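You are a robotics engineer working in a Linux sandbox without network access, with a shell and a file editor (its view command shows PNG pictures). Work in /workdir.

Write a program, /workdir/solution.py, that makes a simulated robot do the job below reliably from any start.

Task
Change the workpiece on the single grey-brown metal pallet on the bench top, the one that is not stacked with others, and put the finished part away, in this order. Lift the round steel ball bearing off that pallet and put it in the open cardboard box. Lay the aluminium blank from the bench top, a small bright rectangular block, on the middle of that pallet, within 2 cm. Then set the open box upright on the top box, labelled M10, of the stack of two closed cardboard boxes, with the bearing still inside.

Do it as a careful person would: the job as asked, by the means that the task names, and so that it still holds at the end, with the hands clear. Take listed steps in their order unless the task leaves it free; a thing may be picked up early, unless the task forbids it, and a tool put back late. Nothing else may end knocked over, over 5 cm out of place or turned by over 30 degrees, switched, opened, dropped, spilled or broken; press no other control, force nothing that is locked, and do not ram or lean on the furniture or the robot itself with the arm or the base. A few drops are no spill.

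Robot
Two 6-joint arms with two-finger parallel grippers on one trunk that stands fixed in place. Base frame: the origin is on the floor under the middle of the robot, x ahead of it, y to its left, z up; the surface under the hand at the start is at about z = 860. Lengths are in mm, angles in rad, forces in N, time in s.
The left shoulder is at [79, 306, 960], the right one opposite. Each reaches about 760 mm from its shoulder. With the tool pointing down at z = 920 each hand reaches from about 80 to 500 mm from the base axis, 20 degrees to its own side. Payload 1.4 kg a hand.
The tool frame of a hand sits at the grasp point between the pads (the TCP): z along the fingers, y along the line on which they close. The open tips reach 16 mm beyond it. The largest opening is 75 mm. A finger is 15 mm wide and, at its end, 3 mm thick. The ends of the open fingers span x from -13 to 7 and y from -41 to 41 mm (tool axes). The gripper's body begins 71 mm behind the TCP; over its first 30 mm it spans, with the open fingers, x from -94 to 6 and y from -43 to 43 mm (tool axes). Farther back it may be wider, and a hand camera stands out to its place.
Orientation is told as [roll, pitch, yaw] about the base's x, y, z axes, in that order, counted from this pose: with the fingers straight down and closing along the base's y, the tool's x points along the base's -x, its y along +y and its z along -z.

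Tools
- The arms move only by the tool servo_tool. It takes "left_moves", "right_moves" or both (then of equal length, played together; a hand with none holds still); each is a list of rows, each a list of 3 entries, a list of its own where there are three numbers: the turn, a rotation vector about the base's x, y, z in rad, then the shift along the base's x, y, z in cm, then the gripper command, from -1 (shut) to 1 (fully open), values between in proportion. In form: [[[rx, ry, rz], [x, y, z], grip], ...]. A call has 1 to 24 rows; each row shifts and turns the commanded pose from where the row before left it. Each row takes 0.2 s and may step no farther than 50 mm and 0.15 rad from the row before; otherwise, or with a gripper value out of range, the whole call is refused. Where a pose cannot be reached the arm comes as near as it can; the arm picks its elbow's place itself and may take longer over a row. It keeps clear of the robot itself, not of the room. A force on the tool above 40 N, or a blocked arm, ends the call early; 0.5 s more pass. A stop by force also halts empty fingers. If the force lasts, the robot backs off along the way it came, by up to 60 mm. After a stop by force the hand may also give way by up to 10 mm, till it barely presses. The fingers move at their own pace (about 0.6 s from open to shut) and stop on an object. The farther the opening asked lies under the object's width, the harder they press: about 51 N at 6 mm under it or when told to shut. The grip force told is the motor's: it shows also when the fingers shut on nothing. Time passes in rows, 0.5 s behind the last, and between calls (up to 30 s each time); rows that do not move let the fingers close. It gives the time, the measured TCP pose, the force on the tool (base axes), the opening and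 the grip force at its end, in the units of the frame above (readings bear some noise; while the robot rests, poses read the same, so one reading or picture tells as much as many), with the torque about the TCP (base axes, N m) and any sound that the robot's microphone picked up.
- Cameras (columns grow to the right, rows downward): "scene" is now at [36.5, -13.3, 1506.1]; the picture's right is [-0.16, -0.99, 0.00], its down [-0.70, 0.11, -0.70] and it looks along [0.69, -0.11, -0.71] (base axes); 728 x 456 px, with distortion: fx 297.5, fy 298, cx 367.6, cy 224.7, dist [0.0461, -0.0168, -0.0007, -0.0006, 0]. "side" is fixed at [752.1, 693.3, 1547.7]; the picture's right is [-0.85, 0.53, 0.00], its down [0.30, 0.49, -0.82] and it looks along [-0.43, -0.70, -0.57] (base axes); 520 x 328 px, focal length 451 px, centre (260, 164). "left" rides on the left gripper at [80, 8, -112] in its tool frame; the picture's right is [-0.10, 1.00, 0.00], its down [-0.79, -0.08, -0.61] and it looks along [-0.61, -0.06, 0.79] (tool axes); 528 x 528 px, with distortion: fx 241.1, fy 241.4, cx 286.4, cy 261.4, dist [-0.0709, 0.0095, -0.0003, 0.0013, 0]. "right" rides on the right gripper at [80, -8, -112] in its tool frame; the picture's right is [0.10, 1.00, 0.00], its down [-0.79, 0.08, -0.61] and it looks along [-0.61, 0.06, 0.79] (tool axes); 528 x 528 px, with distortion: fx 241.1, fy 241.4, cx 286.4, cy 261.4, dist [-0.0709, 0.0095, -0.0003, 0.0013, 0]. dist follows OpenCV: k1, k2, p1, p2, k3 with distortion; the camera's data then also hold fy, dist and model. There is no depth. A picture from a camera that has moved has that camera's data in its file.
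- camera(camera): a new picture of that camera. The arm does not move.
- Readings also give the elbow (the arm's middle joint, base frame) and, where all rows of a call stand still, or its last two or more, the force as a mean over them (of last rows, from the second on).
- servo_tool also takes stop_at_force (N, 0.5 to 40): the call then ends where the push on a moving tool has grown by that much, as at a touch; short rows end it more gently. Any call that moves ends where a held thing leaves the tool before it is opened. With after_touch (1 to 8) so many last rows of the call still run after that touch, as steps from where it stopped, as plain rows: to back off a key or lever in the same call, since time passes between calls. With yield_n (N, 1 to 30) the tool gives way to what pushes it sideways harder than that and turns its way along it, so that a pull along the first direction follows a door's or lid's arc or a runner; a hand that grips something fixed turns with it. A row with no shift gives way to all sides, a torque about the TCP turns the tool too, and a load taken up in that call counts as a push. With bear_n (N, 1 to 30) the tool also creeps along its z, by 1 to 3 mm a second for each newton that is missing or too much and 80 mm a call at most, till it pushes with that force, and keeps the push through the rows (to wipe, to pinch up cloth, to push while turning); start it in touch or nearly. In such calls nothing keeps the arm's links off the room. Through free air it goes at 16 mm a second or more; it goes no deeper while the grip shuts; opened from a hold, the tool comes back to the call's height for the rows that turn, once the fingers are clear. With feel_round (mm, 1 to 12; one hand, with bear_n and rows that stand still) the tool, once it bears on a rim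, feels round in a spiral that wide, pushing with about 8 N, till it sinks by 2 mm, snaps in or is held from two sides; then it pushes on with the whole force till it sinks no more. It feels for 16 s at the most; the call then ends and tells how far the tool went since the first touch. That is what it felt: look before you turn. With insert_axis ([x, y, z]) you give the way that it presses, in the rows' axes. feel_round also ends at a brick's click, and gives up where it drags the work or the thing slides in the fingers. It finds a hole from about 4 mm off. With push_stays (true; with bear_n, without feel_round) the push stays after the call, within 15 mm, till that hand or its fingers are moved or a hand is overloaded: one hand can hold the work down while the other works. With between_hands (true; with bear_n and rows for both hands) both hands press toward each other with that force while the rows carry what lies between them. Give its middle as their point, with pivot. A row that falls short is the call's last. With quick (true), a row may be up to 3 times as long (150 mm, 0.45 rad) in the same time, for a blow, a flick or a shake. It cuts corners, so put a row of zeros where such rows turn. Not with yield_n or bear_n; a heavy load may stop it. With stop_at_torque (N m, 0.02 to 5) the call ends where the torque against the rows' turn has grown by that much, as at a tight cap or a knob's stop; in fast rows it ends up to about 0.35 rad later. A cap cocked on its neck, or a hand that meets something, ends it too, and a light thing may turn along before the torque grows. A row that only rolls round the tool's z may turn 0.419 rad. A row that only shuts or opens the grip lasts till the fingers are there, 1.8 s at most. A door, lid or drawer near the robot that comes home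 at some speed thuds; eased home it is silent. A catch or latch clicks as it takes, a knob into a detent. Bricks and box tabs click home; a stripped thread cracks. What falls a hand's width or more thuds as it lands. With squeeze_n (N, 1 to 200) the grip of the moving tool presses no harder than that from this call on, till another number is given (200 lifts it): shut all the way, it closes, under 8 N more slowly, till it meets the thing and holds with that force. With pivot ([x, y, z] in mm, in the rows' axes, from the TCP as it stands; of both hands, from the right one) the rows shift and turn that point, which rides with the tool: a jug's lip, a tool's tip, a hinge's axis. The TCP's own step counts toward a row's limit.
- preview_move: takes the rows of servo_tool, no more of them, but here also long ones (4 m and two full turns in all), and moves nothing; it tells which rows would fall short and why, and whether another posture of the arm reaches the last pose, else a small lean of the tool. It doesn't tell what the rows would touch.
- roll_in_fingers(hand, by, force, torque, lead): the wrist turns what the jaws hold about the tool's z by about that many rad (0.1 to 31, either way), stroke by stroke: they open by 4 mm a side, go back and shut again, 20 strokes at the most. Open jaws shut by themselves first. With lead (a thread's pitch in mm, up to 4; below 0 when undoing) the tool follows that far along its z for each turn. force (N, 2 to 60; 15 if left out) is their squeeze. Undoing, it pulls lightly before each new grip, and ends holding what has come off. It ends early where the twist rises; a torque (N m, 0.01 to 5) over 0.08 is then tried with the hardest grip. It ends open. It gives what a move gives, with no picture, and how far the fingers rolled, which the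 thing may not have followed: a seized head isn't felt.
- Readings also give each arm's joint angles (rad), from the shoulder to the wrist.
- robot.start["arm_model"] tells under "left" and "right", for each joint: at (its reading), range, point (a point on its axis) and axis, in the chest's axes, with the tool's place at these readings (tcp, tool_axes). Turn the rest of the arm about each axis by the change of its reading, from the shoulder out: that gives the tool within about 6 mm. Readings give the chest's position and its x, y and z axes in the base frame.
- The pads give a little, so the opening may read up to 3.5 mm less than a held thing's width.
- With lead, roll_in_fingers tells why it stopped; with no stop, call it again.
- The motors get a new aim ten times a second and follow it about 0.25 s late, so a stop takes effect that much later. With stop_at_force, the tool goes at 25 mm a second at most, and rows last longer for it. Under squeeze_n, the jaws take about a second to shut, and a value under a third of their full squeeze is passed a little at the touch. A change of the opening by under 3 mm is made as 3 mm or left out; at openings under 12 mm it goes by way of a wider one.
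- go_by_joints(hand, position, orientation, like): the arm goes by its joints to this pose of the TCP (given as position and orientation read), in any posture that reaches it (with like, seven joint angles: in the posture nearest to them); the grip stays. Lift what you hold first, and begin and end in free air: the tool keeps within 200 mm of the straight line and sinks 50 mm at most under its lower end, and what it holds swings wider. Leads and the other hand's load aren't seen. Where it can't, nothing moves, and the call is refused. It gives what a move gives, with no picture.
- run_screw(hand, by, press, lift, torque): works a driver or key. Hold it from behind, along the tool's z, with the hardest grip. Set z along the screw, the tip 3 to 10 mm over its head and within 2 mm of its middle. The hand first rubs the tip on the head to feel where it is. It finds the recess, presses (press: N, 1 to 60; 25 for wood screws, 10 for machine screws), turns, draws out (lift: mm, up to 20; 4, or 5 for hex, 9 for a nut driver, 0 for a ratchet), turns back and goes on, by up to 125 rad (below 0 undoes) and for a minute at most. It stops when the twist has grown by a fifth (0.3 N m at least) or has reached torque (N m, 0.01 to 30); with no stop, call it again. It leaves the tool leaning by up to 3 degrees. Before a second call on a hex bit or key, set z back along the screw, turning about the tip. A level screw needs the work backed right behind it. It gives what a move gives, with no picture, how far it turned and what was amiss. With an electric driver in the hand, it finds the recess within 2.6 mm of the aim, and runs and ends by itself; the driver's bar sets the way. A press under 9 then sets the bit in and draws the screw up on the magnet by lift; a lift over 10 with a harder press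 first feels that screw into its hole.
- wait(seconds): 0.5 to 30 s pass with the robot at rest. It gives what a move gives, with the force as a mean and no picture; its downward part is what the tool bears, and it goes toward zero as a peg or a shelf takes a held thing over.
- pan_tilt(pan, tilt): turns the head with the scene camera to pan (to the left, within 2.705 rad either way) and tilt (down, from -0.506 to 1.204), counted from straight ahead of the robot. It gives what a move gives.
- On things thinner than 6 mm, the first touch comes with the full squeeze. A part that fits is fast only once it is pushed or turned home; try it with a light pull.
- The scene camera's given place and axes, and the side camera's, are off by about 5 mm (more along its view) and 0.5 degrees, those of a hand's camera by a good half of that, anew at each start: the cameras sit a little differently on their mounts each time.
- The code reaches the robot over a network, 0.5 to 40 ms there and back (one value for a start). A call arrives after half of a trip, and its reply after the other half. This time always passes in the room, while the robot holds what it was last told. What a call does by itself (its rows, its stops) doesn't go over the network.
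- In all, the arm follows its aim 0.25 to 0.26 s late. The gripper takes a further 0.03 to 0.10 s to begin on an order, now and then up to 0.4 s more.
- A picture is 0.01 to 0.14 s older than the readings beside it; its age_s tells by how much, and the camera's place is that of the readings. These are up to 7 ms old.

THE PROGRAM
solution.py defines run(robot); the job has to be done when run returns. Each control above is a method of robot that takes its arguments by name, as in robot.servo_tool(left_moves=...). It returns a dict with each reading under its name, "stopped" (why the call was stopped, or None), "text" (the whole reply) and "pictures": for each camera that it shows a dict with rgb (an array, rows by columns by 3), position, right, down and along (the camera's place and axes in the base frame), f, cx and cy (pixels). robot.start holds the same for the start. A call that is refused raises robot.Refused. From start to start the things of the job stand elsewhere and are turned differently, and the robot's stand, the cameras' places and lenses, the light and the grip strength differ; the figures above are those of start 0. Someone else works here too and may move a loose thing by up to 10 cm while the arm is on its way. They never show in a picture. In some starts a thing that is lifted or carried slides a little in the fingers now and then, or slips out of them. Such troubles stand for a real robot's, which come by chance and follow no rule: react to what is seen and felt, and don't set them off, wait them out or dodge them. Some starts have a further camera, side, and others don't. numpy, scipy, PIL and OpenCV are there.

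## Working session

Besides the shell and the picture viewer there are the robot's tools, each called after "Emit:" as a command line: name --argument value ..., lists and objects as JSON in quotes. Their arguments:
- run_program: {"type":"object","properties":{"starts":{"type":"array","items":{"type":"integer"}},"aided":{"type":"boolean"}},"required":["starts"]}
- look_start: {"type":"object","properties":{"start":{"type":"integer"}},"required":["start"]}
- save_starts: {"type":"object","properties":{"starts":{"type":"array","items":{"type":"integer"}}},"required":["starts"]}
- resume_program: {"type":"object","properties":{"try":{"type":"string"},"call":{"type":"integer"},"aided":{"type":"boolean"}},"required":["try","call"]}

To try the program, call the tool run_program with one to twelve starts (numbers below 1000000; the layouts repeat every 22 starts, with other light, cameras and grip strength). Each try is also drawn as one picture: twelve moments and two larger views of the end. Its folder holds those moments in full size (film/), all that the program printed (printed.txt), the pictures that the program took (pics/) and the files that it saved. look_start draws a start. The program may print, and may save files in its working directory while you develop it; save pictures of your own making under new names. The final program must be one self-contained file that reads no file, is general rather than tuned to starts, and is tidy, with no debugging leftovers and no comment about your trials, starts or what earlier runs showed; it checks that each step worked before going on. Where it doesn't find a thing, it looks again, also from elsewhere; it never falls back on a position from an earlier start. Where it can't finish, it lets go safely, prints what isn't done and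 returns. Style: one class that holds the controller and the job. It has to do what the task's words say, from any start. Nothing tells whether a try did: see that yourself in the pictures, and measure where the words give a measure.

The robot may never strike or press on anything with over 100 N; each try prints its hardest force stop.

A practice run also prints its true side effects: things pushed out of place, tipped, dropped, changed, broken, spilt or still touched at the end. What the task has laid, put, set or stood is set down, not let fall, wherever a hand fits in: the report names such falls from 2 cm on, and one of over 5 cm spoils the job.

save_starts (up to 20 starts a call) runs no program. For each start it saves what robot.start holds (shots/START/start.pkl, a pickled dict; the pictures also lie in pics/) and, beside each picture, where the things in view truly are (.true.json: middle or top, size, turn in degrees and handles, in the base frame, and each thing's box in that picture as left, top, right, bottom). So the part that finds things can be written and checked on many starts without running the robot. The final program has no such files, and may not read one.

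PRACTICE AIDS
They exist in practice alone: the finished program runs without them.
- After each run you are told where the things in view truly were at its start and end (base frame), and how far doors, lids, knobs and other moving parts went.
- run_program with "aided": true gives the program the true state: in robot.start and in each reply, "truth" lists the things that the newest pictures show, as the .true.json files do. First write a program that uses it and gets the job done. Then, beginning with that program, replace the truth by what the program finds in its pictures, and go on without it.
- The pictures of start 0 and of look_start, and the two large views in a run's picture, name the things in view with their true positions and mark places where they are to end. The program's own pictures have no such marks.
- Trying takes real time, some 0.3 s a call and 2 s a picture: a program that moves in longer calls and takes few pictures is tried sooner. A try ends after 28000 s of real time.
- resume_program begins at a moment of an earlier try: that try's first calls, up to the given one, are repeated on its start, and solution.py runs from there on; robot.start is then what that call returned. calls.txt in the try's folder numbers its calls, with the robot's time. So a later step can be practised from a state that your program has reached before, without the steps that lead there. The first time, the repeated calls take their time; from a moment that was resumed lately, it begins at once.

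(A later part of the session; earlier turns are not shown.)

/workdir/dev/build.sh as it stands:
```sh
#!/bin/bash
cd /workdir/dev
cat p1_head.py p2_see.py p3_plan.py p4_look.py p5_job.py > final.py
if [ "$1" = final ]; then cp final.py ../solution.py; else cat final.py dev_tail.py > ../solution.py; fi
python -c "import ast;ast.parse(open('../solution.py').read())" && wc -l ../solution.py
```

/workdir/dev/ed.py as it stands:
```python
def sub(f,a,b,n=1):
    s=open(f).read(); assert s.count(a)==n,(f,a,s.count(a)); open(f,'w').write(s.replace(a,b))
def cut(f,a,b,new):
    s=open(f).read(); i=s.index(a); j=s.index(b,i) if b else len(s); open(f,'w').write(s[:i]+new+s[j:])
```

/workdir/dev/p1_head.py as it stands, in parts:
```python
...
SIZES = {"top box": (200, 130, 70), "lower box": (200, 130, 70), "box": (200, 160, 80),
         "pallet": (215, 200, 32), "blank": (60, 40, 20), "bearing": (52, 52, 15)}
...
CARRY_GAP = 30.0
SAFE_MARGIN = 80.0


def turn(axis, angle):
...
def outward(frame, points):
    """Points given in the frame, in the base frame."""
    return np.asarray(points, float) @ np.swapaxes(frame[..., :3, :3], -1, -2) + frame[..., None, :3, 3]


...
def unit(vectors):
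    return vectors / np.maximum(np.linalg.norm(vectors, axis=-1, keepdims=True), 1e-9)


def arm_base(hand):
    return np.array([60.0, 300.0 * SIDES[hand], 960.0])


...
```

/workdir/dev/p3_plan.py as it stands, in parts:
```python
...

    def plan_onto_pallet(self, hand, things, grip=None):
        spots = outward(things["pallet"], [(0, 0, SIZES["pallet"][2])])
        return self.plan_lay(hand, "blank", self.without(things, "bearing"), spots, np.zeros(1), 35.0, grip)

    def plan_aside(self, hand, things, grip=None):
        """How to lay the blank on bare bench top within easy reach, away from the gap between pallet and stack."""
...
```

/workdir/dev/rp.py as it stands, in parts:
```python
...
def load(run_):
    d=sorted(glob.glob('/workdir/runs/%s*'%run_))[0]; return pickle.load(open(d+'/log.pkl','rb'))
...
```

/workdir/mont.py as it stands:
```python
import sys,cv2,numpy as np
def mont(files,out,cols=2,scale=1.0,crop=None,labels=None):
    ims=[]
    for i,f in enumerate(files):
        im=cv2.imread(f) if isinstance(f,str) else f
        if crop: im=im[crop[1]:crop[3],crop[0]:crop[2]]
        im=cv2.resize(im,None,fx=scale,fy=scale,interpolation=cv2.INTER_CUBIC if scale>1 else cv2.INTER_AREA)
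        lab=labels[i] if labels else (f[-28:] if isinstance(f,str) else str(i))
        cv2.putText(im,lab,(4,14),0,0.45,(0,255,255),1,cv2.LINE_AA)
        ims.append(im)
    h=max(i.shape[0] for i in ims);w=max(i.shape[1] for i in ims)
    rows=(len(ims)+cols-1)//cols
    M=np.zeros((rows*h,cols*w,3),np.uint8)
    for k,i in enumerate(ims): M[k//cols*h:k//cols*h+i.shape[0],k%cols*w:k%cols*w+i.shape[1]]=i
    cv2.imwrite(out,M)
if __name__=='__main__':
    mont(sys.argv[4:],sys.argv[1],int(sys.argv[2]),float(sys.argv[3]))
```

Emit:
run_program --starts '[1012,1013,1014,1015,1016,1017,1018,1019,1020,1021,1022]'

```text
start 1012: the program ran to its end; ended at 188 s after 130 calls; force stops 0; side effects: none; picture: runs/017_start1012/film.png
truly, at the start (base frame, mm): ball bearing middle [470.0, -320.0, 899.0], turned 0.0 degrees; packing box middle [544.0, -12.0, 900.0], turned -27.0 degrees; aluminium blank middle [365.0, -88.0, 870.0], turned -3.0 degrees; pallet middle [461.0, -320.0, 876.0], turned 0.0 degrees; stud box middle [480.0, 220.0, 965.0], turned 0.0 degrees; left bench drawer middle [483.0, 453.0, 711.0], slid to 0.0 (shut 0.0, open 380.0); stud box middle [480.0, 220.0, 895.0], turned 90.0 degrees; sanding block middle [630.0, 580.0, 875.0], turned -80.0 degrees; middle bench drawer middle [483.0, -100.0, 711.0], slid to 0.0 (shut 0.0, open 380.0); dowel pin middle [620.0, -355.0, 895.0], turned 0.0 degrees; dowel pin middle [620.0, -400.0, 895.0], turned 0.0 degrees; dowel block middle [620.0, -400.0, 875.0], turned -90.0 degrees; dowel pin middle [650.0, -300.0, 887.0], turned 0.0 degrees; steel plate middle [655.0, 720.0, 870.0], turned 0.0 degrees; marker start button middle [782.0, 530.0, 900.0], slid to -0.0 (shut 0.0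, open 4.0); right bench drawer middle [483.0, -653.0, 711.0], slid to 0.0 (shut 0.0, open 380.0)
truly, at the end (base frame, mm): ball bearing middle [480.0, 218.0, 1011.0], turned 81.0 degrees; packing box middle [481.0, 219.0, 1040.0], turned 1.0 degrees; aluminium blank middle [470.0, -319.0, 902.0], turned -4.0 degrees; pallet middle [461.0, -320.0, 876.0], turned 0.0 degrees; stud box middle [480.0, 220.0, 965.0], turned 0.0 degrees; stud box middle [480.0, 220.0, 895.0], turned 90.0 degrees
truly, parts that move: left bench drawer slides from 0 (shut) to 380 (open) mm: 0 at the start, 0 to 0 on the way, 0 at the end; middle bench drawer slides from 0 (shut) to 380 (open) mm: 0 at the start, 0 to 0 on the way, 0 at the end; marker start button slides from 0 (shut) to 4 (open) mm: -0 at the start, -0 to -0 on the way, -0 at the end; right bench drawer slides from 0 (shut) to 380 (open) mm: 0 at the start, 0 to 0 on the way, 0 at the end; heater switch turns from 0 (shut) to 90 (open) degrees: 0 at the start, 0 to 0 on the way, 0 at the end; cell stop button slides from 0 (shut) to 6 (open) mm: 0 at the start, 0 to 0 on the way, 0 at the end; gauge lifting handle slides from 0 (shut) to 42 (open) mm: -0 at the start, -0 to -0 on the way, -0 at the end
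The job is done.

start 1013: the program ran to its end; ended at 230 s after 155 calls; force stops 0; side effects: none; picture: runs/017_start1013/film.png
truly, at the start (base frame, mm): ball bearing middle [520.0, -220.0, 899.0], turned 0.0 degrees; packing box middle [571.0, 32.0, 900.0], turned -19.0 degrees; aluminium blank middle [391.0, 69.0, 870.0], turned 51.0 degrees; pallet middle [511.0, -220.0, 876.0], turned 0.0 degrees; stud box middle [530.0, 320.0, 965.0], turned 0.0 degrees; stud box middle [530.0, 320.0, 895.0], turned 90.0 degrees; dowel pin middle [670.0, -300.0, 895.0], turned 0.0 degrees; dowel block middle [670.0, -300.0, 875.0], turned -90.0 degrees; dowel pin middle [670.0, -255.0, 895.0], turned 0.0 degrees; right bench drawer middle [533.0, -553.0, 711.0], slid to 0.0 (shut 0.0, open 380.0); left bench drawer middle [533.0, 553.0, 711.0], slid to 0.0 (shut 0.0, open 380.0); dowel pin middle [700.0, -200.0, 887.0], turned 0.0 degrees; middle bench drawer middle [533.0, 0.0, 711.0], slid to 0.0 (shut 0.0, open 380.0); job card middle [690.0, -530.0, 860.0], turned -90.0 degrees
truly, at the end (base frame, mm): ball bearing middle [527.0, 322.0, 1011.0], turned 91.0 degrees; packing box middle [529.0, 323.0, 1040.0], turned 0.0 degrees; aluminium blank middle [523.0, -219.0, 902.0], turned 9.0 degrees; pallet middle [511.0, -220.0, 876.0], turned 0.0 degrees; stud box middle [530.0, 320.0, 965.0], turned 0.0 degrees; stud box middle [530.0, 320.0, 895.0], turned 90.0 degrees
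truly, parts that move: right bench drawer slides from 0 (shut) to 380 (open) mm: 0 at the start, 0 to 0 on the way, 0 at the end; left bench drawer slides from 0 (shut) to 380 (open) mm: 0 at the start, 0 to 0 on the way, 0 at the end; middle bench drawer slides from 0 (shut) to 380 (open) mm: 0 at the start, 0 to 0 on the way, 0 at the end; heater switch turns from 0 (shut) to 90 (open) degrees: 0 at the start, 0 to 0 on the way, 0 at the end; gauge lifting handle slides from 0 (shut) to 42 (open) mm: -0 at the start, -0 to -0 on the way, -0 at the end
The job is done.

start 1014: the program ran to its end; ended at 226 s after 161 calls; force stops 0; side effects: none; picture: runs/017_start1014/film.png
truly, at the start (base frame, mm): ball bearing middle [520.0, -220.0, 899.0], turned 0.0 degrees; packing box middle [590.0, 64.0, 900.0], turned 98.0 degrees; aluminium blank middle [390.0, -43.0, 870.0], turned 43.0 degrees; pallet middle [511.0, -220.0, 876.0], turned 0.0 degrees; stud box middle [530.0, 320.0, 965.0], turned 0.0 degrees; stud box middle [530.0, 320.0, 895.0], turned 90.0 degrees; dowel pin middle [670.0, -300.0, 895.0], turned 0.0 degrees; dowel block middle [670.0, -300.0, 875.0], turned -90.0 degrees; dowel pin middle [670.0, -255.0, 895.0], turned 0.0 degrees; left bench drawer middle [533.0, 553.0, 711.0], slid to 0.0 (shut 0.0, open 380.0); right bench drawer middle [533.0, -553.0, 711.0], slid to 0.0 (shut 0.0, open 380.0); dowel pin middle [700.0, -200.0, 887.0], turned 0.0 degrees; middle bench drawer middle [533.0, 0.0, 711.0], slid to 0.0 (shut 0.0, open 380.0)
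truly, at the end (base frame, mm): ball bearing middle [532.0, 319.0, 1011.0], turned 83.0 degrees; packing box middle [530.0, 319.0, 1040.0], turned -180.0 degrees; aluminium blank middle [522.0, -220.0, 902.0], turned 9.0 degrees; pallet middle [511.0, -220.0, 876.0], turned 0.0 degrees; stud box middle [530.0, 320.0, 965.0], turned 0.0 degrees; stud box middle [530.0, 320.0, 895.0], turned 90.0 degrees
truly, parts that move: left bench drawer slides from 0 (shut) to 380 (open) mm: 0 at the start, 0 to 0 on the way, 0 at the end; right bench drawer slides from 0 (shut) to 380 (open) mm: 0 at the start, 0 to 0 on the way, 0 at the end; middle bench drawer slides from 0 (shut) to 380 (open) mm: 0 at the start, 0 to 0 on the way, 0 at the end; heater switch turns from 0 (shut) to 90 (open) degrees: 0 at the start, 0 to 0 on the way, 0 at the end; gauge lifting handle slides from 0 (shut) to 42 (open) mm: -0 at the start, -0 to -0 on the way, -0 at the end
The job is done.

start 1015: the program ran to its end; ended at 235 s after 172 calls; force stops 0; side effects: none; picture: runs/017_start1015/film.png
truly, at the start (base frame, mm): ball bearing middle [520.0, -270.0, 899.0], turned 0.0 degrees; packing box middle [578.0, 11.0, 900.0], turned 97.0 degrees; aluminium blank middle [406.0, -45.0, 870.0], turned -75.0 degrees; pallet middle [511.0, -270.0, 876.0], turned 0.0 degrees; stud box middle [530.0, 270.0, 965.0], turned 0.0 degrees; stud box middle [530.0, 270.0, 895.0], turned 90.0 degrees; left bench drawer middle [533.0, 503.0, 711.0], slid to 0.0 (shut 0.0, open 380.0); dowel pin middle [670.0, -305.0, 895.0], turned 0.0 degrees; dowel pin middle [670.0, -350.0, 895.0], turned 0.0 degrees; dowel block middle [670.0, -350.0, 875.0], turned -90.0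 degrees; middle bench drawer middle [533.0, -50.0, 711.0], slid to 0.0 (shut 0.0, open 380.0); dowel pin middle [700.0, -250.0, 887.0], turned 0.0 degrees; right bench drawer middle [533.0, -603.0, 711.0], slid to 0.0 (shut 0.0, open 380.0)
truly, at the end (base frame, mm): ball bearing middle [529.0, 270.0, 1011.0], turned 101.0 degrees; packing box middle [528.0, 270.0, 1040.0], turned -179.0 degrees; aluminium blank middle [524.0, -270.0, 902.0], turned -88.0 degrees; pallet middle [511.0, -270.0, 876.0], turned 0.0 degrees; stud box middle [530.0, 270.0, 965.0], turned 0.0 degrees; stud box middle [530.0, 270.0, 895.0], turned 90.0 degrees
truly, parts that move: left bench drawer slides from 0 (shut) to 380 (open) mm: 0 at the start, 0 to 0 on the way, 0 at the end; middle bench drawer slides from 0 (shut) to 380 (open) mm: 0 at the start, 0 to 0 on the way, 0 at the end; right bench drawer slides from 0 (shut) to 380 (open) mm: 0 at the start, 0 to 0 on the way, 0 at the end; heater switch turns from 0 (shut) to 90 (open) degrees: 0 at the start, 0 to 0 on the way, 0 at the end; gauge lifting handle slides from 0 (shut) to 42 (open) mm: -0 at the start, -0 to -0 on the way, -0 at the end; bench scale tare button slides from 0 (shut) to 2 (open) mm: -0 at the start, -0 to -0 on the way, -0 at the end
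The job is done.

start 1016: the program ran to its end; ended at 223 s after 156 calls; force stops 0; side effects: none; picture: runs/017_start1016/film.png
truly, at the start (base frame, mm): ball bearing middle [570.0, -270.0, 899.0], turned 0.0 degrees; packing box middle [607.0, 11.0, 900.0], turned 96.0 degrees; aluminium blank middle [437.0, -64.0, 870.0], turned 137.0 degrees; pallet middle [561.0, -270.0, 876.0], turned 0.0 degrees; stud box middle [580.0, 270.0, 965.0], turned 0.0 degrees; stud box middle [580.0, 270.0, 895.0], turned 90.0 degrees; dowel pin middle [720.0, -305.0, 895.0], turned 0.0 degrees; dowel pin middle [720.0, -350.0, 895.0], turned 0.0 degrees; dowel block middle [720.0, -350.0, 875.0], turned -90.0 degrees; dowel pin middle [750.0, -250.0, 887.0], turned 0.0 degrees; middle bench drawer middle [583.0, -50.0, 711.0], slid to 0.0 (shut 0.0, open 380.0); left bench drawer middle [583.0, 503.0, 711.0], slid to 0.0 (shut 0.0, open 380.0); right bench drawer middle [583.0, -603.0, 711.0], slid to 0.0 (shut 0.0, open 380.0); job card middle [740.0, -580.0, 860.0], turned -90.0 degrees
truly, at the end (base frame, mm): ball bearing middle [577.0, 269.0, 1011.0], turned 86.0 degrees; packing box middle [578.0, 270.0, 1040.0], turned 180.0 degrees; aluminium blank middle [574.0, -270.0, 902.0], turned 94.0 degrees; pallet middle [561.0, -270.0, 876.0], turned 0.0 degrees; stud box middle [580.0, 270.0, 965.0], turned 0.0 degrees
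truly, parts that move: middle bench drawer slides from 0 (shut) to 380 (open) mm: 0 at the start, 0 to 0 on the way, 0 at the end; left bench drawer slides from 0 (shut) to 380 (open) mm: 0 at the start, 0 to 0 on the way, 0 at the end; right bench drawer slides from 0 (shut) to 380 (open) mm: 0 at the start, 0 to 0 on the way, 0 at the end; heater switch turns from 0 (shut) to 90 (open) degrees: 0 at the start, 0 to 0 on the way, 0 at the end; gauge lifting handle slides from 0 (shut) to 42 (open) mm: -0 at the start, -0 to -0 on the way, -0 at the end
The job is done.

start 1017: the program ran to its end; ended at 184 s after 133 calls; force stops 0; side effects: none; picture: runs/017_start1017/film.png
truly, at the start (base frame, mm): ball bearing middle [470.0, -320.0, 899.0], turned 0.0 degrees; packing box middle [561.0, -24.0, 900.0], turned -60.0 degrees; aluminium blank middle [336.0, -161.0, 870.0], turned 124.0 degrees; pallet middle [461.0, -320.0, 876.0], turned 0.0 degrees; stud box middle [480.0, 220.0, 965.0], turned 0.0 degrees; left bench drawer middle [483.0, 453.0, 711.0], slid to 0.0 (shut 0.0, open 380.0); stud box middle [480.0, 220.0, 895.0], turned 90.0 degrees; sanding block middle [630.0, 580.0, 875.0], turned -80.0 degrees; dowel pin middle [620.0, -355.0, 895.0], turned 0.0 degrees; middle bench drawer middle [483.0, -100.0, 711.0], slid to 0.0 (shut 0.0, open 380.0); dowel pin middle [620.0, -400.0, 895.0], turned 0.0 degrees; dowel block middle [620.0, -400.0, 875.0], turned -90.0 degrees; dowel pin middle [650.0, -300.0, 887.0], turned 0.0 degrees; steel plate middle [655.0, 720.0, 870.0], turned 0.0 degrees; marker start button middle [782.0, 530.0, 900.0], slid to -0.0 (shut 0.0, open 4.0); right bench drawer middle [483.0,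 -653.0, 711.0], slid to 0.0 (shut 0.0, open 380.0)
truly, at the end (base frame, mm): ball bearing middle [474.0, 218.0, 1011.0], turned 85.0 degrees; packing box middle [476.0, 219.0, 1040.0], turned 1.0 degrees; aluminium blank middle [474.0, -322.0, 902.0], turned 176.0 degrees; pallet middle [461.0, -320.0, 876.0], turned 0.0 degrees; stud box middle [480.0, 220.0, 965.0], turned 0.0 degrees; stud box middle [480.0, 220.0, 895.0], turned 90.0 degrees
truly, parts that move: left bench drawer slides from 0 (shut) to 380 (open) mm: 0 at the start, 0 to 0 on the way, 0 at the end; middle bench drawer slides from 0 (shut) to 380 (open) mm: 0 at the start, 0 to 0 on the way, 0 at the end; marker start button slides from 0 (shut) to 4 (open) mm: -0 at the start, -0 to -0 on the way, -0 at the end; right bench drawer slides from 0 (shut) to 380 (open) mm: 0 at the start, 0 to 0 on the way, 0 at the end; heater switch turns from 0 (shut) to 90 (open) degrees: 0 at the start, 0 to 0 on the way, 0 at the end; cell stop button slides from 0 (shut) to 6 (open) mm: 0 at the start, 0 to 0 on the way, 0 at the end; gauge lifting handle slides from 0 (shut) to 42 (open) mm: -0 at the start, -0 to -0 on the way, -0 at the end
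The job is done.

start 1018: the program ran to its end; ended at 231 s after 161 calls; force stops 0; side effects: none; picture: runs/017_start1018/film.png
truly, at the start (base frame, mm): ball bearing middle [520.0, -270.0, 899.0], turned 0.0 degrees; packing box middle [624.0, 3.0, 900.0], turned 71.0 degrees; aluminium blank middle [456.0, -85.0, 870.0], turned -22.0 degrees; pallet middle [511.0, -270.0, 876.0], turned 0.0 degrees; stud box middle [530.0, 270.0, 965.0], turned 0.0 degrees; stud box middle [530.0, 270.0, 895.0], turned 90.0 degrees; left bench drawer middle [533.0, 503.0, 711.0], slid to 0.0 (shut 0.0, open 380.0); dowel pin middle [670.0, -305.0, 895.0], turned 0.0 degrees; dowel pin middle [670.0, -350.0, 895.0], turned 0.0 degrees; dowel block middle [670.0, -350.0, 875.0], turned -90.0 degrees; middle bench drawer middle [533.0, -50.0, 711.0], slid to 0.0 (shut 0.0, open 380.0); dowel pin middle [700.0, -250.0, 887.0], turned 0.0 degrees; right bench drawer middle [533.0, -603.0, 711.0], slid to 0.0 (shut 0.0, open 380.0)
truly, at the end (base frame, mm): ball bearing middle [532.0, 270.0, 1011.0], turned 79.0 degrees; packing box middle [530.0, 271.0, 1040.0], turned -180.0 degrees; aluminium blank middle [524.0, -270.0, 902.0], turned -88.0 degrees; pallet middle [511.0, -270.0, 876.0], turned 0.0 degrees; stud box middle [530.0, 270.0, 965.0], turned 0.0 degrees; stud box middle [530.0, 270.0, 895.0], turned 90.0 degrees
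truly, parts that move: left bench drawer slides from 0 (shut) to 380 (open) mm: 0 at the start, 0 to 0 on the way, 0 at the end; middle bench drawer slides from 0 (shut) to 380 (open) mm: 0 at the start, 0 to 0 on the way, 0 at the end; right bench drawer slides from 0 (shut) to 380 (open) mm: 0 at the start, 0 to 0 on the way, 0 at the end; heater switch turns from 0 (shut) to 90 (open) degrees: 0 at the start, 0 to 0 on the way, 0 at the end; cell stop button slides from 0 (shut) to 6 (open) mm: 0 at the start, 0 to 0 on the way, 0 at the end; reset button slides from 0 (shut) to 4 (open) mm: -0 at the start, -0 to -0 on the way, -0 at the end; gauge lifting handle slides from 0 (shut) to 42 (open) mm: -0 at the start, -0 to -0 on the way, -0 at the end
The job is done.

start 1019: the program ran to its end; ended at 252 s after 167 calls; force stops 0; side effects: none; picture: runs/017_start1019/film.png
truly, at the start (base frame, mm): ball bearing middle [520.0, -220.0, 899.0], turned 0.0 degrees; packing box middle [576.0, -6.0, 900.0], turned -176.0 degrees; aluminium blank middle [394.0, -58.0, 870.0], turned 19.0 degrees; pallet middle [511.0, -220.0, 876.0], turned 0.0 degrees; stud box middle [530.0, 320.0, 965.0], turned 0.0 degrees; stud box middle [530.0, 320.0, 895.0], turned 90.0 degrees; dowel pin middle [670.0, -300.0, 895.0], turned 0.0 degrees; dowel block middle [670.0, -300.0, 875.0], turned -90.0 degrees; dowel pin middle [670.0, -255.0, 895.0], turned 0.0 degrees; left bench drawer middle [533.0, 553.0, 711.0], slid to 0.0 (shut 0.0, open 380.0); right bench drawer middle [533.0, -553.0, 711.0], slid to 0.0 (shut 0.0, open 380.0); dowel pin middle [700.0, -200.0, 887.0], turned 0.0 degrees; middle bench drawer middle [533.0, 0.0, 711.0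], slid to 0.0 (shut 0.0, open 380.0); job card middle [690.0, -530.0, 860.0], turned -90.0 degrees
truly, at the end (base frame, mm): ball bearing middle [535.0, 319.0, 1011.0], turned 67.0 degrees; packing box middle [531.0, 320.0, 1040.0], turned 180.0 degrees; aluminium blank middle [526.0, -220.0, 902.0], turned 9.0 degrees; pallet middle [511.0, -220.0, 876.0], turned 0.0 degrees; stud box middle [530.0, 320.0, 965.0], turned 0.0 degrees; stud box middle [530.0, 320.0, 895.0], turned 90.0 degrees
truly, parts that move: left bench drawer slides from 0 (shut) to 380 (open) mm: 0 at the start, 0 to 0 on the way, 0 at the end; right bench drawer slides from 0 (shut) to 380 (open) mm: 0 at the start, 0 to 0 on the way, 0 at the end; middle bench drawer slides from 0 (shut) to 380 (open) mm: 0 at the start, 0 to 0 on the way, 0 at the end; heater switch turns from 0 (shut) to 90 (open) degrees: 0 at the start, 0 to 0 on the way, 0 at the end; gauge lifting handle slides from 0 (shut) to 42 (open) mm: -0 at the start, -0 to -0 on the way, -0 at the end; marker start button slides from 0 (shut) to 4 (open) mm: -0 at the start, -0 to -0 on the way, -0 at the end; marker guard door turns from 0 (shut) to 110 (open) degrees: 0 at the start, 0 to 0 on the way, 0 at the end
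Setback: the box isn't where it was
The job is done.

start 1020: the program ran to its end; ended at 238 s after 145 calls; force stops 0; side effects: none; picture: runs/017_start1020/film.png
truly, at the start (base frame, mm): ball bearing middle [520.0, -220.0, 899.0], turned 0.0 degrees; packing box middle [614.0, 98.0, 900.0], turned -166.0 degrees; aluminium blank middle [417.0, -12.0, 870.0], turned 122.0 degrees; pallet middle [511.0, -220.0, 876.0], turned 0.0 degrees; stud box middle [530.0, 320.0, 965.0], turned 0.0 degrees; stud box middle [530.0, 320.0, 895.0], turned 90.0 degrees; dowel pin middle [670.0, -300.0, 895.0], turned 0.0 degrees; dowel block middle [670.0, -300.0, 875.0], turned -90.0 degrees; dowel pin middle [670.0, -255.0, 895.0], turned 0.0 degrees; left bench drawer middle [533.0, 553.0, 711.0], slid to 0.0 (shut 0.0, open 380.0); right bench drawer middle [533.0, -553.0, 711.0], slid to 0.0 (shut 0.0, open 380.0); dowel pin middle [700.0, -200.0, 887.0], turned 0.0 degrees; middle bench drawer middle [533.0, 0.0, 711.0], slid to 0.0 (shut 0.0, open 380.0); job card middle [690.0, -530.0, 860.0], turned -90.0 degrees
truly, at the end (base frame, mm): ball bearing middle [535.0, 320.0, 1011.0], turned 82.0 degrees; packing box middle [535.0, 322.0, 1040.0], turned -180.0 degrees; aluminium blank middle [524.0, -221.0, 902.0], turned 99.0 degrees; pallet middle [511.0, -220.0, 876.0], turned 0.0 degrees; stud box middle [530.0, 320.0, 965.0], turned 0.0 degrees; stud box middle [530.0, 320.0, 895.0], turned 90.0 degrees
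truly, parts that move: left bench drawer slides from 0 (shut) to 380 (open) mm: 0 at the start, 0 to 0 on the way, 0 at the end; right bench drawer slides from 0 (shut) to 380 (open) mm: 0 at the start, 0 to 0 on the way, 0 at the end; middle bench drawer slides from 0 (shut) to 380 (open) mm: 0 at the start, 0 to 0 on the way, 0 at the end; heater switch turns from 0 (shut) to 90 (open) degrees: 0 at the start, 0 to 0 on the way, 0 at the end; gauge lifting handle slides from 0 (shut) to 42 (open) mm: -0 at the start, -0 to -0 on the way, -0 at the end; cell stop button slides from 0 (shut) to 6 (open) mm: 0 at the start, 0 to 0 on the way, 0 at the end; reset button slides from 0 (shut) to 4 (open) mm: -0 at the start, -0 to -0 on the way, -0 at the end
The job is done.

start 1021: the program ran to its end; ended at 226 s after 160 calls; force stops 0; side effects: none; picture: runs/017_start1021/film.png
truly, at the start (base frame, mm): ball bearing middle [470.0, -270.0, 899.0], turned 0.0 degrees; packing box middle [617.0, -11.0, 900.0], turned 15.0 degrees; aluminium blank middle [357.0, -110.0, 870.0], turned -73.0 degrees; pallet middle [461.0, -270.0, 876.0], turned 0.0 degrees; stud box middle [480.0, 270.0, 965.0], turned 0.0 degrees; dowel pin middle [620.0, -305.0, 895.0], turned 0.0 degrees; dowel pin middle [620.0, -350.0, 895.0], turned 0.0 degrees; dowel block middle [620.0, -350.0, 875.0], turned -90.0 degrees; stud box middle [480.0, 270.0, 895.0], turned 90.0 degrees; dowel pin middle [650.0, -250.0, 887.0], turned 0.0 degrees; middle bench drawer middle [483.0, -50.0, 711.0], slid to 0.0 (shut 0.0, open 380.0); right bench drawer middle [483.0, -603.0, 711.0], slid to 0.0 (shut 0.0, open 380.0); left bench drawer middle [483.0, 503.0, 711.0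], slid to 0.0 (shut 0.0, open 380.0); job card middle [640.0, -580.0, 860.0], turned -90.0 degrees; oil pad tin middle [750.0, -340.0, 869.0], turned -90.0 degrees
truly, at the end (base frame, mm): ball bearing middle [485.0, 273.0, 1011.0], turned 71.0 degrees; packing box middle [484.0, 273.0, 1040.0], turned 0.0 degrees; aluminium blank middle [473.0, -270.0, 902.0], turned -176.0 degrees; pallet middle [461.0, -270.0, 876.0], turned 0.0 degrees; stud box middle [480.0, 270.0, 965.0], turned 0.0 degrees; stud box middle [480.0, 270.0, 895.0], turned 90.0 degrees
truly, parts that move: middle bench drawer slides from 0 (shut) to 380 (open) mm: 0 at the start, 0 to 0 on the way, 0 at the end; right bench drawer slides from 0 (shut) to 380 (open) mm: 0 at the start, 0 to 0 on the way, 0 at the end; left bench drawer slides from 0 (shut) to 380 (open) mm: 0 at the start, 0 to 0 on the way, 0 at the end; heater switch turns from 0 (shut) to 90 (open) degrees: 0 at the start, 0 to 0 on the way, 0 at the end; cell stop button slides from 0 (shut) to 6 (open) mm: 0 at the start, 0 to 0 on the way, 0 at the end; gauge lifting handle slides from 0 (shut) to 42 (open) mm: -0 at the start, -0 to -0 on the way, -0 at the end; reset button slides from 0 (shut) to 4 (open) mm: -0 at the start, -0 to -0 on the way, -0 at the end; marker guard door turns from 0 (shut) to 110 (open) degrees: 0 at the start, 0 to 0 on the way, 0 at the end
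The job is done.

start 1022: the program ran to its end; ended at 232 s after 161 calls; force stops 0; side effects: none; picture: runs/017_start1022/film.png
truly, at the start (base frame, mm): ball bearing middle [520.0, -220.0, 899.0], turned 0.0 degrees; packing box middle [557.0, 81.0, 900.0], turned 91.0 degrees; aluminium blank middle [386.0, -66.0, 870.0], turned -7.0 degrees; pallet middle [511.0, -220.0, 876.0], turned 0.0 degrees; stud box middle [530.0, 320.0, 965.0], turned 0.0 degrees; stud box middle [530.0, 320.0, 895.0], turned 90.0 degrees; dowel pin middle [670.0, -300.0, 895.0], turned 0.0 degrees; dowel block middle [670.0, -300.0, 875.0], turned -90.0 degrees; dowel pin middle [670.0, -255.0, 895.0], turned 0.0 degrees; right bench drawer middle [533.0, -553.0, 711.0], slid to 0.0 (shut 0.0, open 380.0); left bench drawer middle [533.0, 553.0, 711.0], slid to 0.0 (shut 0.0, open 380.0); dowel pin middle [700.0, -200.0, 887.0], turned 0.0 degrees; middle bench drawer middle [533.0, 0.0, 711.0], slid to 0.0 (shut 0.0, open 380.0); job card middle [690.0, -530.0, 860.0], turned -90.0 degrees
truly, at the end (base frame, mm): ball bearing middle [536.0, 323.0, 1011.0], turned 69.0 degrees; packing box middle [536.0, 323.0, 1040.0], turned 180.0 degrees; aluminium blank middle [527.0, -220.0, 902.0], turned -81.0 degrees; pallet middle [511.0, -220.0, 876.0], turned 0.0 degrees; stud box middle [530.0, 320.0, 965.0], turned 0.0 degrees; stud box middle [530.0, 320.0, 895.0], turned 90.0 degrees
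truly, parts that move: right bench drawer slides from 0 (shut) to 380 (open) mm: 0 at the start, 0 to 0 on the way, 0 at the end; left bench drawer slides from 0 (shut) to 380 (open) mm: 0 at the start, 0 to 0 on the way, 0 at the end; middle bench drawer slides from 0 (shut) to 380 (open) mm: 0 at the start, 0 to 0 on the way, 0 at the end; heater switch turns from 0 (shut) to 90 (open) degrees: 0 at the start, 0 to 0 on the way, 0 at the end; gauge lifting handle slides from 0 (shut) to 42 (open) mm: -0 at the start, -0 to -0 on the way, -0 at the end; marker start button slides from 0 (shut) to 4 (open) mm: -0 at the start, -0 to -0 on the way, -0 at the end; marker guard door turns from 0 (shut) to 110 (open) degrees: 0 at the start, 0 to 0 on the way, 0 at the end
The job is done.
```

```bash
cd /workdir; python dev/t_health.py 017; for s in 1022 1019; do n=$(grep -n "LAY pallet" runs/017_start$s/notes.txt | tail -1 | cut -d: -f1); tail -n +$n runs/017_start$s/notes.txt | sed 's/  */ /g; s/\[ /[/g' | cut -c1-150 | head -24; echo; done; cat > dev/t_rel.py <<'EOF'
from rp import *
np.set_printoptions(precision=1,suppress=True,linewidth=170)
for d in sorted(glob.glob('/workdir/runs/%s*'%sys.argv[1])):
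    D=pickle.load(open(d+'/log.pkl','rb')); S=D['snaps']
    k=max(i for i,s in enumerate(S) if s['after']['held']['right'] and s['after']['held']['right'].name=='blank')
    def rel(s,w='after'):
        T=s[w]['things']
        return outward(T['blank'],[(0,0,10)])[0][:2]-T['pallet'][:2,3]
    print(d[-9:],'above',rel(S[k]),'at release',rel(S[k+1],'before'),'after',rel(S[k+1]),'survey',rel(S[k+2]))
EOF
cd dev; python t_rel.py 017
```

```text
017_start1012 rkT F14 113 look scene MISS ['top box']
017_start1013 brkT F14 
017_start1014 brkT F15 
017_start1015 brkT F15 76 OFF 7 [1.5 0.3 7.1] margin 0.22
017_start1016 brkT F16 149 jump [3.3, 0.6, 5.6]; 153 look left MISS ['bearing']
017_start1017 rkT F14 
017_start1018 brkT F15 
017_start1019 b!brkT F14 160 jump [3.6, -0.1, 5.3]
017_start1020 brkT F16 
017_start1021 brkT F14 
017_start1022 brkT F13 
102 162.4 LAY pallet
103 168.5 servo r 22 ask [88.6 -133.6 1.2] got [86.9 -130.4 3.8] at [513.5 -222.1 949.4] tilt 37 F [5.7 1. 0.6] w 59.6 
104 169.3 servo r 1 ask [-2. -5.6 -3.1] got [-2.1 -7.7 -3.1] at [511.4 -229.8 946.3] tilt 36 F [5.3 1.9 0. ] w 59.6 
105 169.3 look right ('pallet',) | fin 0.89/365 bla 0.92/330 ; fin 0.89/365 bla 0.92/320 ; fin 0.89/365 box 0.83/625 pal 0.94/496 bla 0.92/330 | 0.6s
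105 169.3 SET_DOWN right 891.9966408653177
106 170.9 servo r 2 ask [3.2 0.1 -17.4] got [4. -0.3 -9. ] at [514.1 -228.3 937.7] tilt 38 F [4.4 1.4 1.5] w 59.6 
107 171.7 servo r 1 ask [-0.7 0.4 -8.6] got [-1.8 0.4 -5.9] at [512.3 -227.9 931.8] tilt 38 F [-3.5 0. -0.2] w 59.6 
108 172.4 servo r 1 ask [1.1 -0. -2.7] got [-0.4 -0.2 -6.7] at [511.9 -228.1 925. ] tilt 37 F [-8. -0.3 -2.6] w 59.6 
109 173.1 servo r 1 ask [1.5 0.2 4.1] got [2.2 0.5 3.9] at [514.1 -227.6 928.9] tilt 37 F [-4.8 -0.7 -2.6] w 59.6 
110 173.9 servo r 1 ask [-0.7 -0.3 -11.8] got [1.7 1.1 -5.3] at [515.8 -226.5 923.6] tilt 37 F [2.1 -0.6 0. ] w 59.6 
111 174.6 servo r 1 ask [0. 0. -3.] got [-1.2 -1.5 -3.7] at [514.6 -228. 919.9] tilt 37 F [-1.1 -0.4 0.4] w 59.6 
112 175.4 servo r 1 ask [0. 0. -3.] got [-0.2 -0.1 -2.6] at [514.4 -228.1 917.3] tilt 37 F [2.5 0.8 1.6] w 59.6 
113 176.1 servo r 1 ask [0. 0. -3.] got [-0.8 0.3 -3.5] at [513.6 -227.8 913.8] tilt 37 F [-4.1 -1.1 -0.9] w 59.6 
114 176.9 servo r 1 ask [0. 0. -3.] got [1.3 0.1 -2.5] at [514.9 -227.7 911.3] tilt 37 F [1.4 -0.2 0.9] w 59.6 
115 177.6 servo r 1 ask [0. 0. -3.] got [1.5 -0. -0. ] at [516.4 -227.7 911.2] tilt 38 F [-1. 0. 1.7] w 59.6 
116 178.4 servo r 1 ask [0. 0. -3.] got [1.6 0.3 -0.1] at [518.1 -227.4 911.1] tilt 38 F [1.4 0.8 4.2] w 59.6 
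116 178.4 RELEASE right
117 179.3 servo r 1 ask [0. 0. 0.] got [1.7 -0. -0.6] at [519.8 -227.4 910.5] tilt 39 F [0.1 0.6 3.2] w 74.5 
118 180.7 servo r 4 ask [-9.4 -0.6 35.8] got [-12.6 -1.8 22.5] at [507.2 -229.2 933.1] tilt 35 F [3.2 1. -1.4] w 74.5 
119 181.6 servo r 2 ask [2.9 1.2 13.7] got [2.9 0.3 11.1] at [510.1 -229. 944.2] tilt 36 F [0.1 -0.6 -3.4] w 74.5 
120 181.6 look right ('blank',) | fin 0.87/420 box 0.84/622 pal 0.93/595 bla 0.95/403 | 0.7s
121 187.4 servo r 22 ask [-296. -267.7 134.5] got [-297.8 -257.5 144.5] at [212.9 -488. 1088.6] tilt 21 F [1.3 -1.8 0.6] w 74.5 
121 187.4 WORK
123 188.4 look scene ('top box', 'box', 'pallet', 'blank', 'bearing') | top 0.80/396 box 0.78/729 pal 0.84/248 bla 0.82/111 bea 0.94/75 low 0.88/221 |

111 183.1 LAY pallet
112 188.7 servo r 22 ask [97.4 -148.8 -3.4] got [91. -145.9 1.8] at [510.4 -224.7 950.1] tilt 45 F [-8.3 0. -3.3] w 39.6 
113 189.5 servo r 1 ask [5.3 -1.7 -5.6] got [5.7 -0.8 -4.2] at [516.1 -225.6 945.9] tilt 44 F [-1.9 -0.3 -1.4] w 39.6 
114 189.5 look right ('pallet',) | fin 0.80/353 bla 0.96/226 ; fin 0.80/356 bla 0.96/225 ; fin 0.80/353 box 0.84/524 pal 0.96/496 bla 0.96/226 | 0.8s
115 191.0 servo r 1 ask [-0.8 -2.8 -2.8] got [2.3 -2.6 0.9] at [519.2 -226.1 948.3] tilt 45 F [-2.8 0.7 1.1] w 39.6 
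116 191.8 servo r 1 ask [-3.1 -0.2 -3.8] got [-2.8 -1. -4.4] at [516.4 -227.1 943.9] tilt 44 F [1.1 0.1 2.6] w 39.6 
117 191.8 look right ('pallet',) | fin 0.80/348 bla 0.98/226 ; fin 0.80/348 bla 0.98/227 ; fin 0.80/348 box 0.89/509 pal 0.96/533 bla 0.98/226 | 0.7s
117 191.8 SET_DOWN right 891.8152444527531
118 193.4 servo r 2 ask [-0.8 1.1 -16.7] got [-1.1 -0.1 -16. ] at [515.5 -227.2 928. ] tilt 44 F [-3. -0.4 1.2] w 39.6 
119 194.4 servo r 2 ask [0.3 1.2 -12.7] got [1.1 1.1 -11.8] at [516.7 -226.1 916.2] tilt 45 F [-0.1 0.5 0.3] w 39.6 
120 195.1 servo r 1 ask [0. 0. -3.] got [0.8 0.7 -3.2] at [517.4 -225.5 913. ] tilt 45 F [0.5 0.1 1.1] w 39.6 
121 195.9 servo r 1 ask [0. 0. -3.] got [0.4 -0.5 -2.1] at [517.8 -225.9 910.9] tilt 45 F [-1.5 -1.3 1.5] w 39.6 
122 196.6 servo r 1 ask [0. 0. -3.] got [1.8 0.4 0.3] at [519.7 -225.5 911.3] tilt 46 F [0.8 0.6 1.7] w 39.6 
122 196.6 RELEASE right
123 197.6 servo r 1 ask [0. 0. 0.] got [0.2 0. 0.1] at [519.9 -225.5 911.4] tilt 46 F [-2.1 1.1 0.9] w 74.9 
124 198.7 servo r 3 ask [-3.4 -1.6 32.6] got [-3.4 -1.1 23.8] at [516.5 -226.6 935.1] tilt 44 F [-0.8 -0.1 -2.6] w 74.9 
125 199.4 servo r 1 ask [0.1 -0.5 8.9] got [0.7 0.6 8.8] at [517.2 -226. 943.9] tilt 44 F [-0.3 -0.7 -3.2] w 74.9 
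126 199.4 look right ('blank',) | fin 0.92/412 box 0.87/514 pal 0.95/595 bla 0.97/358 | 0.5s
127 204.9 servo r 22 ask [-310.6 -267.5 134. ] got [-304. -263. 139.9] at [213.4 -490. 1082.8] tilt 20 F [2.4 -0.1 -0.2] w 74.9 
127 204.9 WORK
129 206.0 look scene ('top box', 'box', 'pallet', 'blank', 'bearing') | top 0.85/525 box 0.77/967 pal 0.82/327 bla 0.81/143 bea 0.96/100 low 0.91/293 
129 206.0 MOVE_BOX top box
130 208.2 servo l 1 ask [0. 0. 0.] got [0. 0. 0.] at [211.1 493.1 1087.7] tilt 21 F [-0.2 -0.5 0.6] w 43.9 
131 213.2 servo l 22 ask [306.6 -382.8 -110. ] got [301.3 -373. -112.3] at [512.4 120.1 975.4] tilt 40 F [-5.9 2.6 -0.9] w 43.9 

start1012 above [ 0.1 -0.7] at release [1.7 0.7] after [1.  1.3] survey [-0.3  1.8]
start1013 above [-1.3 -2.4] at release [2.2 0.8] after [4.1 1. ] survey [3.7 0.6]
start1014 above [-0.1  0.7] at release [1.5 0. ] after [2.3 0.2] survey [ 3.3 -0.2]
start1015 above [ 0.5 -1.4] at release [3.3 0.3] after [4.9 0.5] survey [2.8 0.4]
start1016 above [-1.1 -0.5] at release [1.3 0.3] after [3.8 0.2] survey [ 5.4 -0.8]
start1017 above [ 0.6 -0.3] at release [3.7 0.4] after [ 3.5 -1.8] survey [ 4.6 -1.6]
start1018 above [-1.2 -1.6] at release [2.3 0.1] after [4.4 0. ] survey [3.1 0.2]
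start1019 above [ 0.9 -1. ] at release [4.2 0.6] after [5.8 0.2] survey [5.6 0.2]
start1020 above [ 0.7 -1.5] at release [2.2 0.7] after [ 4. -1.] survey [ 4.5 -1.3]
start1021 above [-1.2  0. ] at release [ 3.3 -0.1] after [ 3.8 -0.4] survey [ 3.5 -1. ]
start1022 above [-3.4 -0.2] at release [5.  0.5] after [7.1 0.1] survey [ 7.8 -0.8]
```

```bash
cd /workdir/dev; cat > e1.py <<'EOF'
from ed import *
sub('p1_head.py', '''SAFE_MARGIN = 80.0
''', '''SAFE_MARGIN = 80.0
SKID = 4.0
''')
sub('p3_plan.py', '''    def plan_onto_pallet(self, hand, things, grip=None):
        spots = outward(things["pallet"], [(0, 0, SIZES["pallet"][2])])
''', '''    def plan_onto_pallet(self, hand, things, grip=None):
        """How to lay the blank on the pallet's middle; the soft wrist skids ahead a little as it comes to rest."""
        spots = outward(things["pallet"], [(0, 0, SIZES["pallet"][2])])
        spots += SKID * unit((arm_base(hand) - spots) * (1, 1, 0))
''')
EOF
python e1.py && ./build.sh
```

```text
1781 ../solution.py
```

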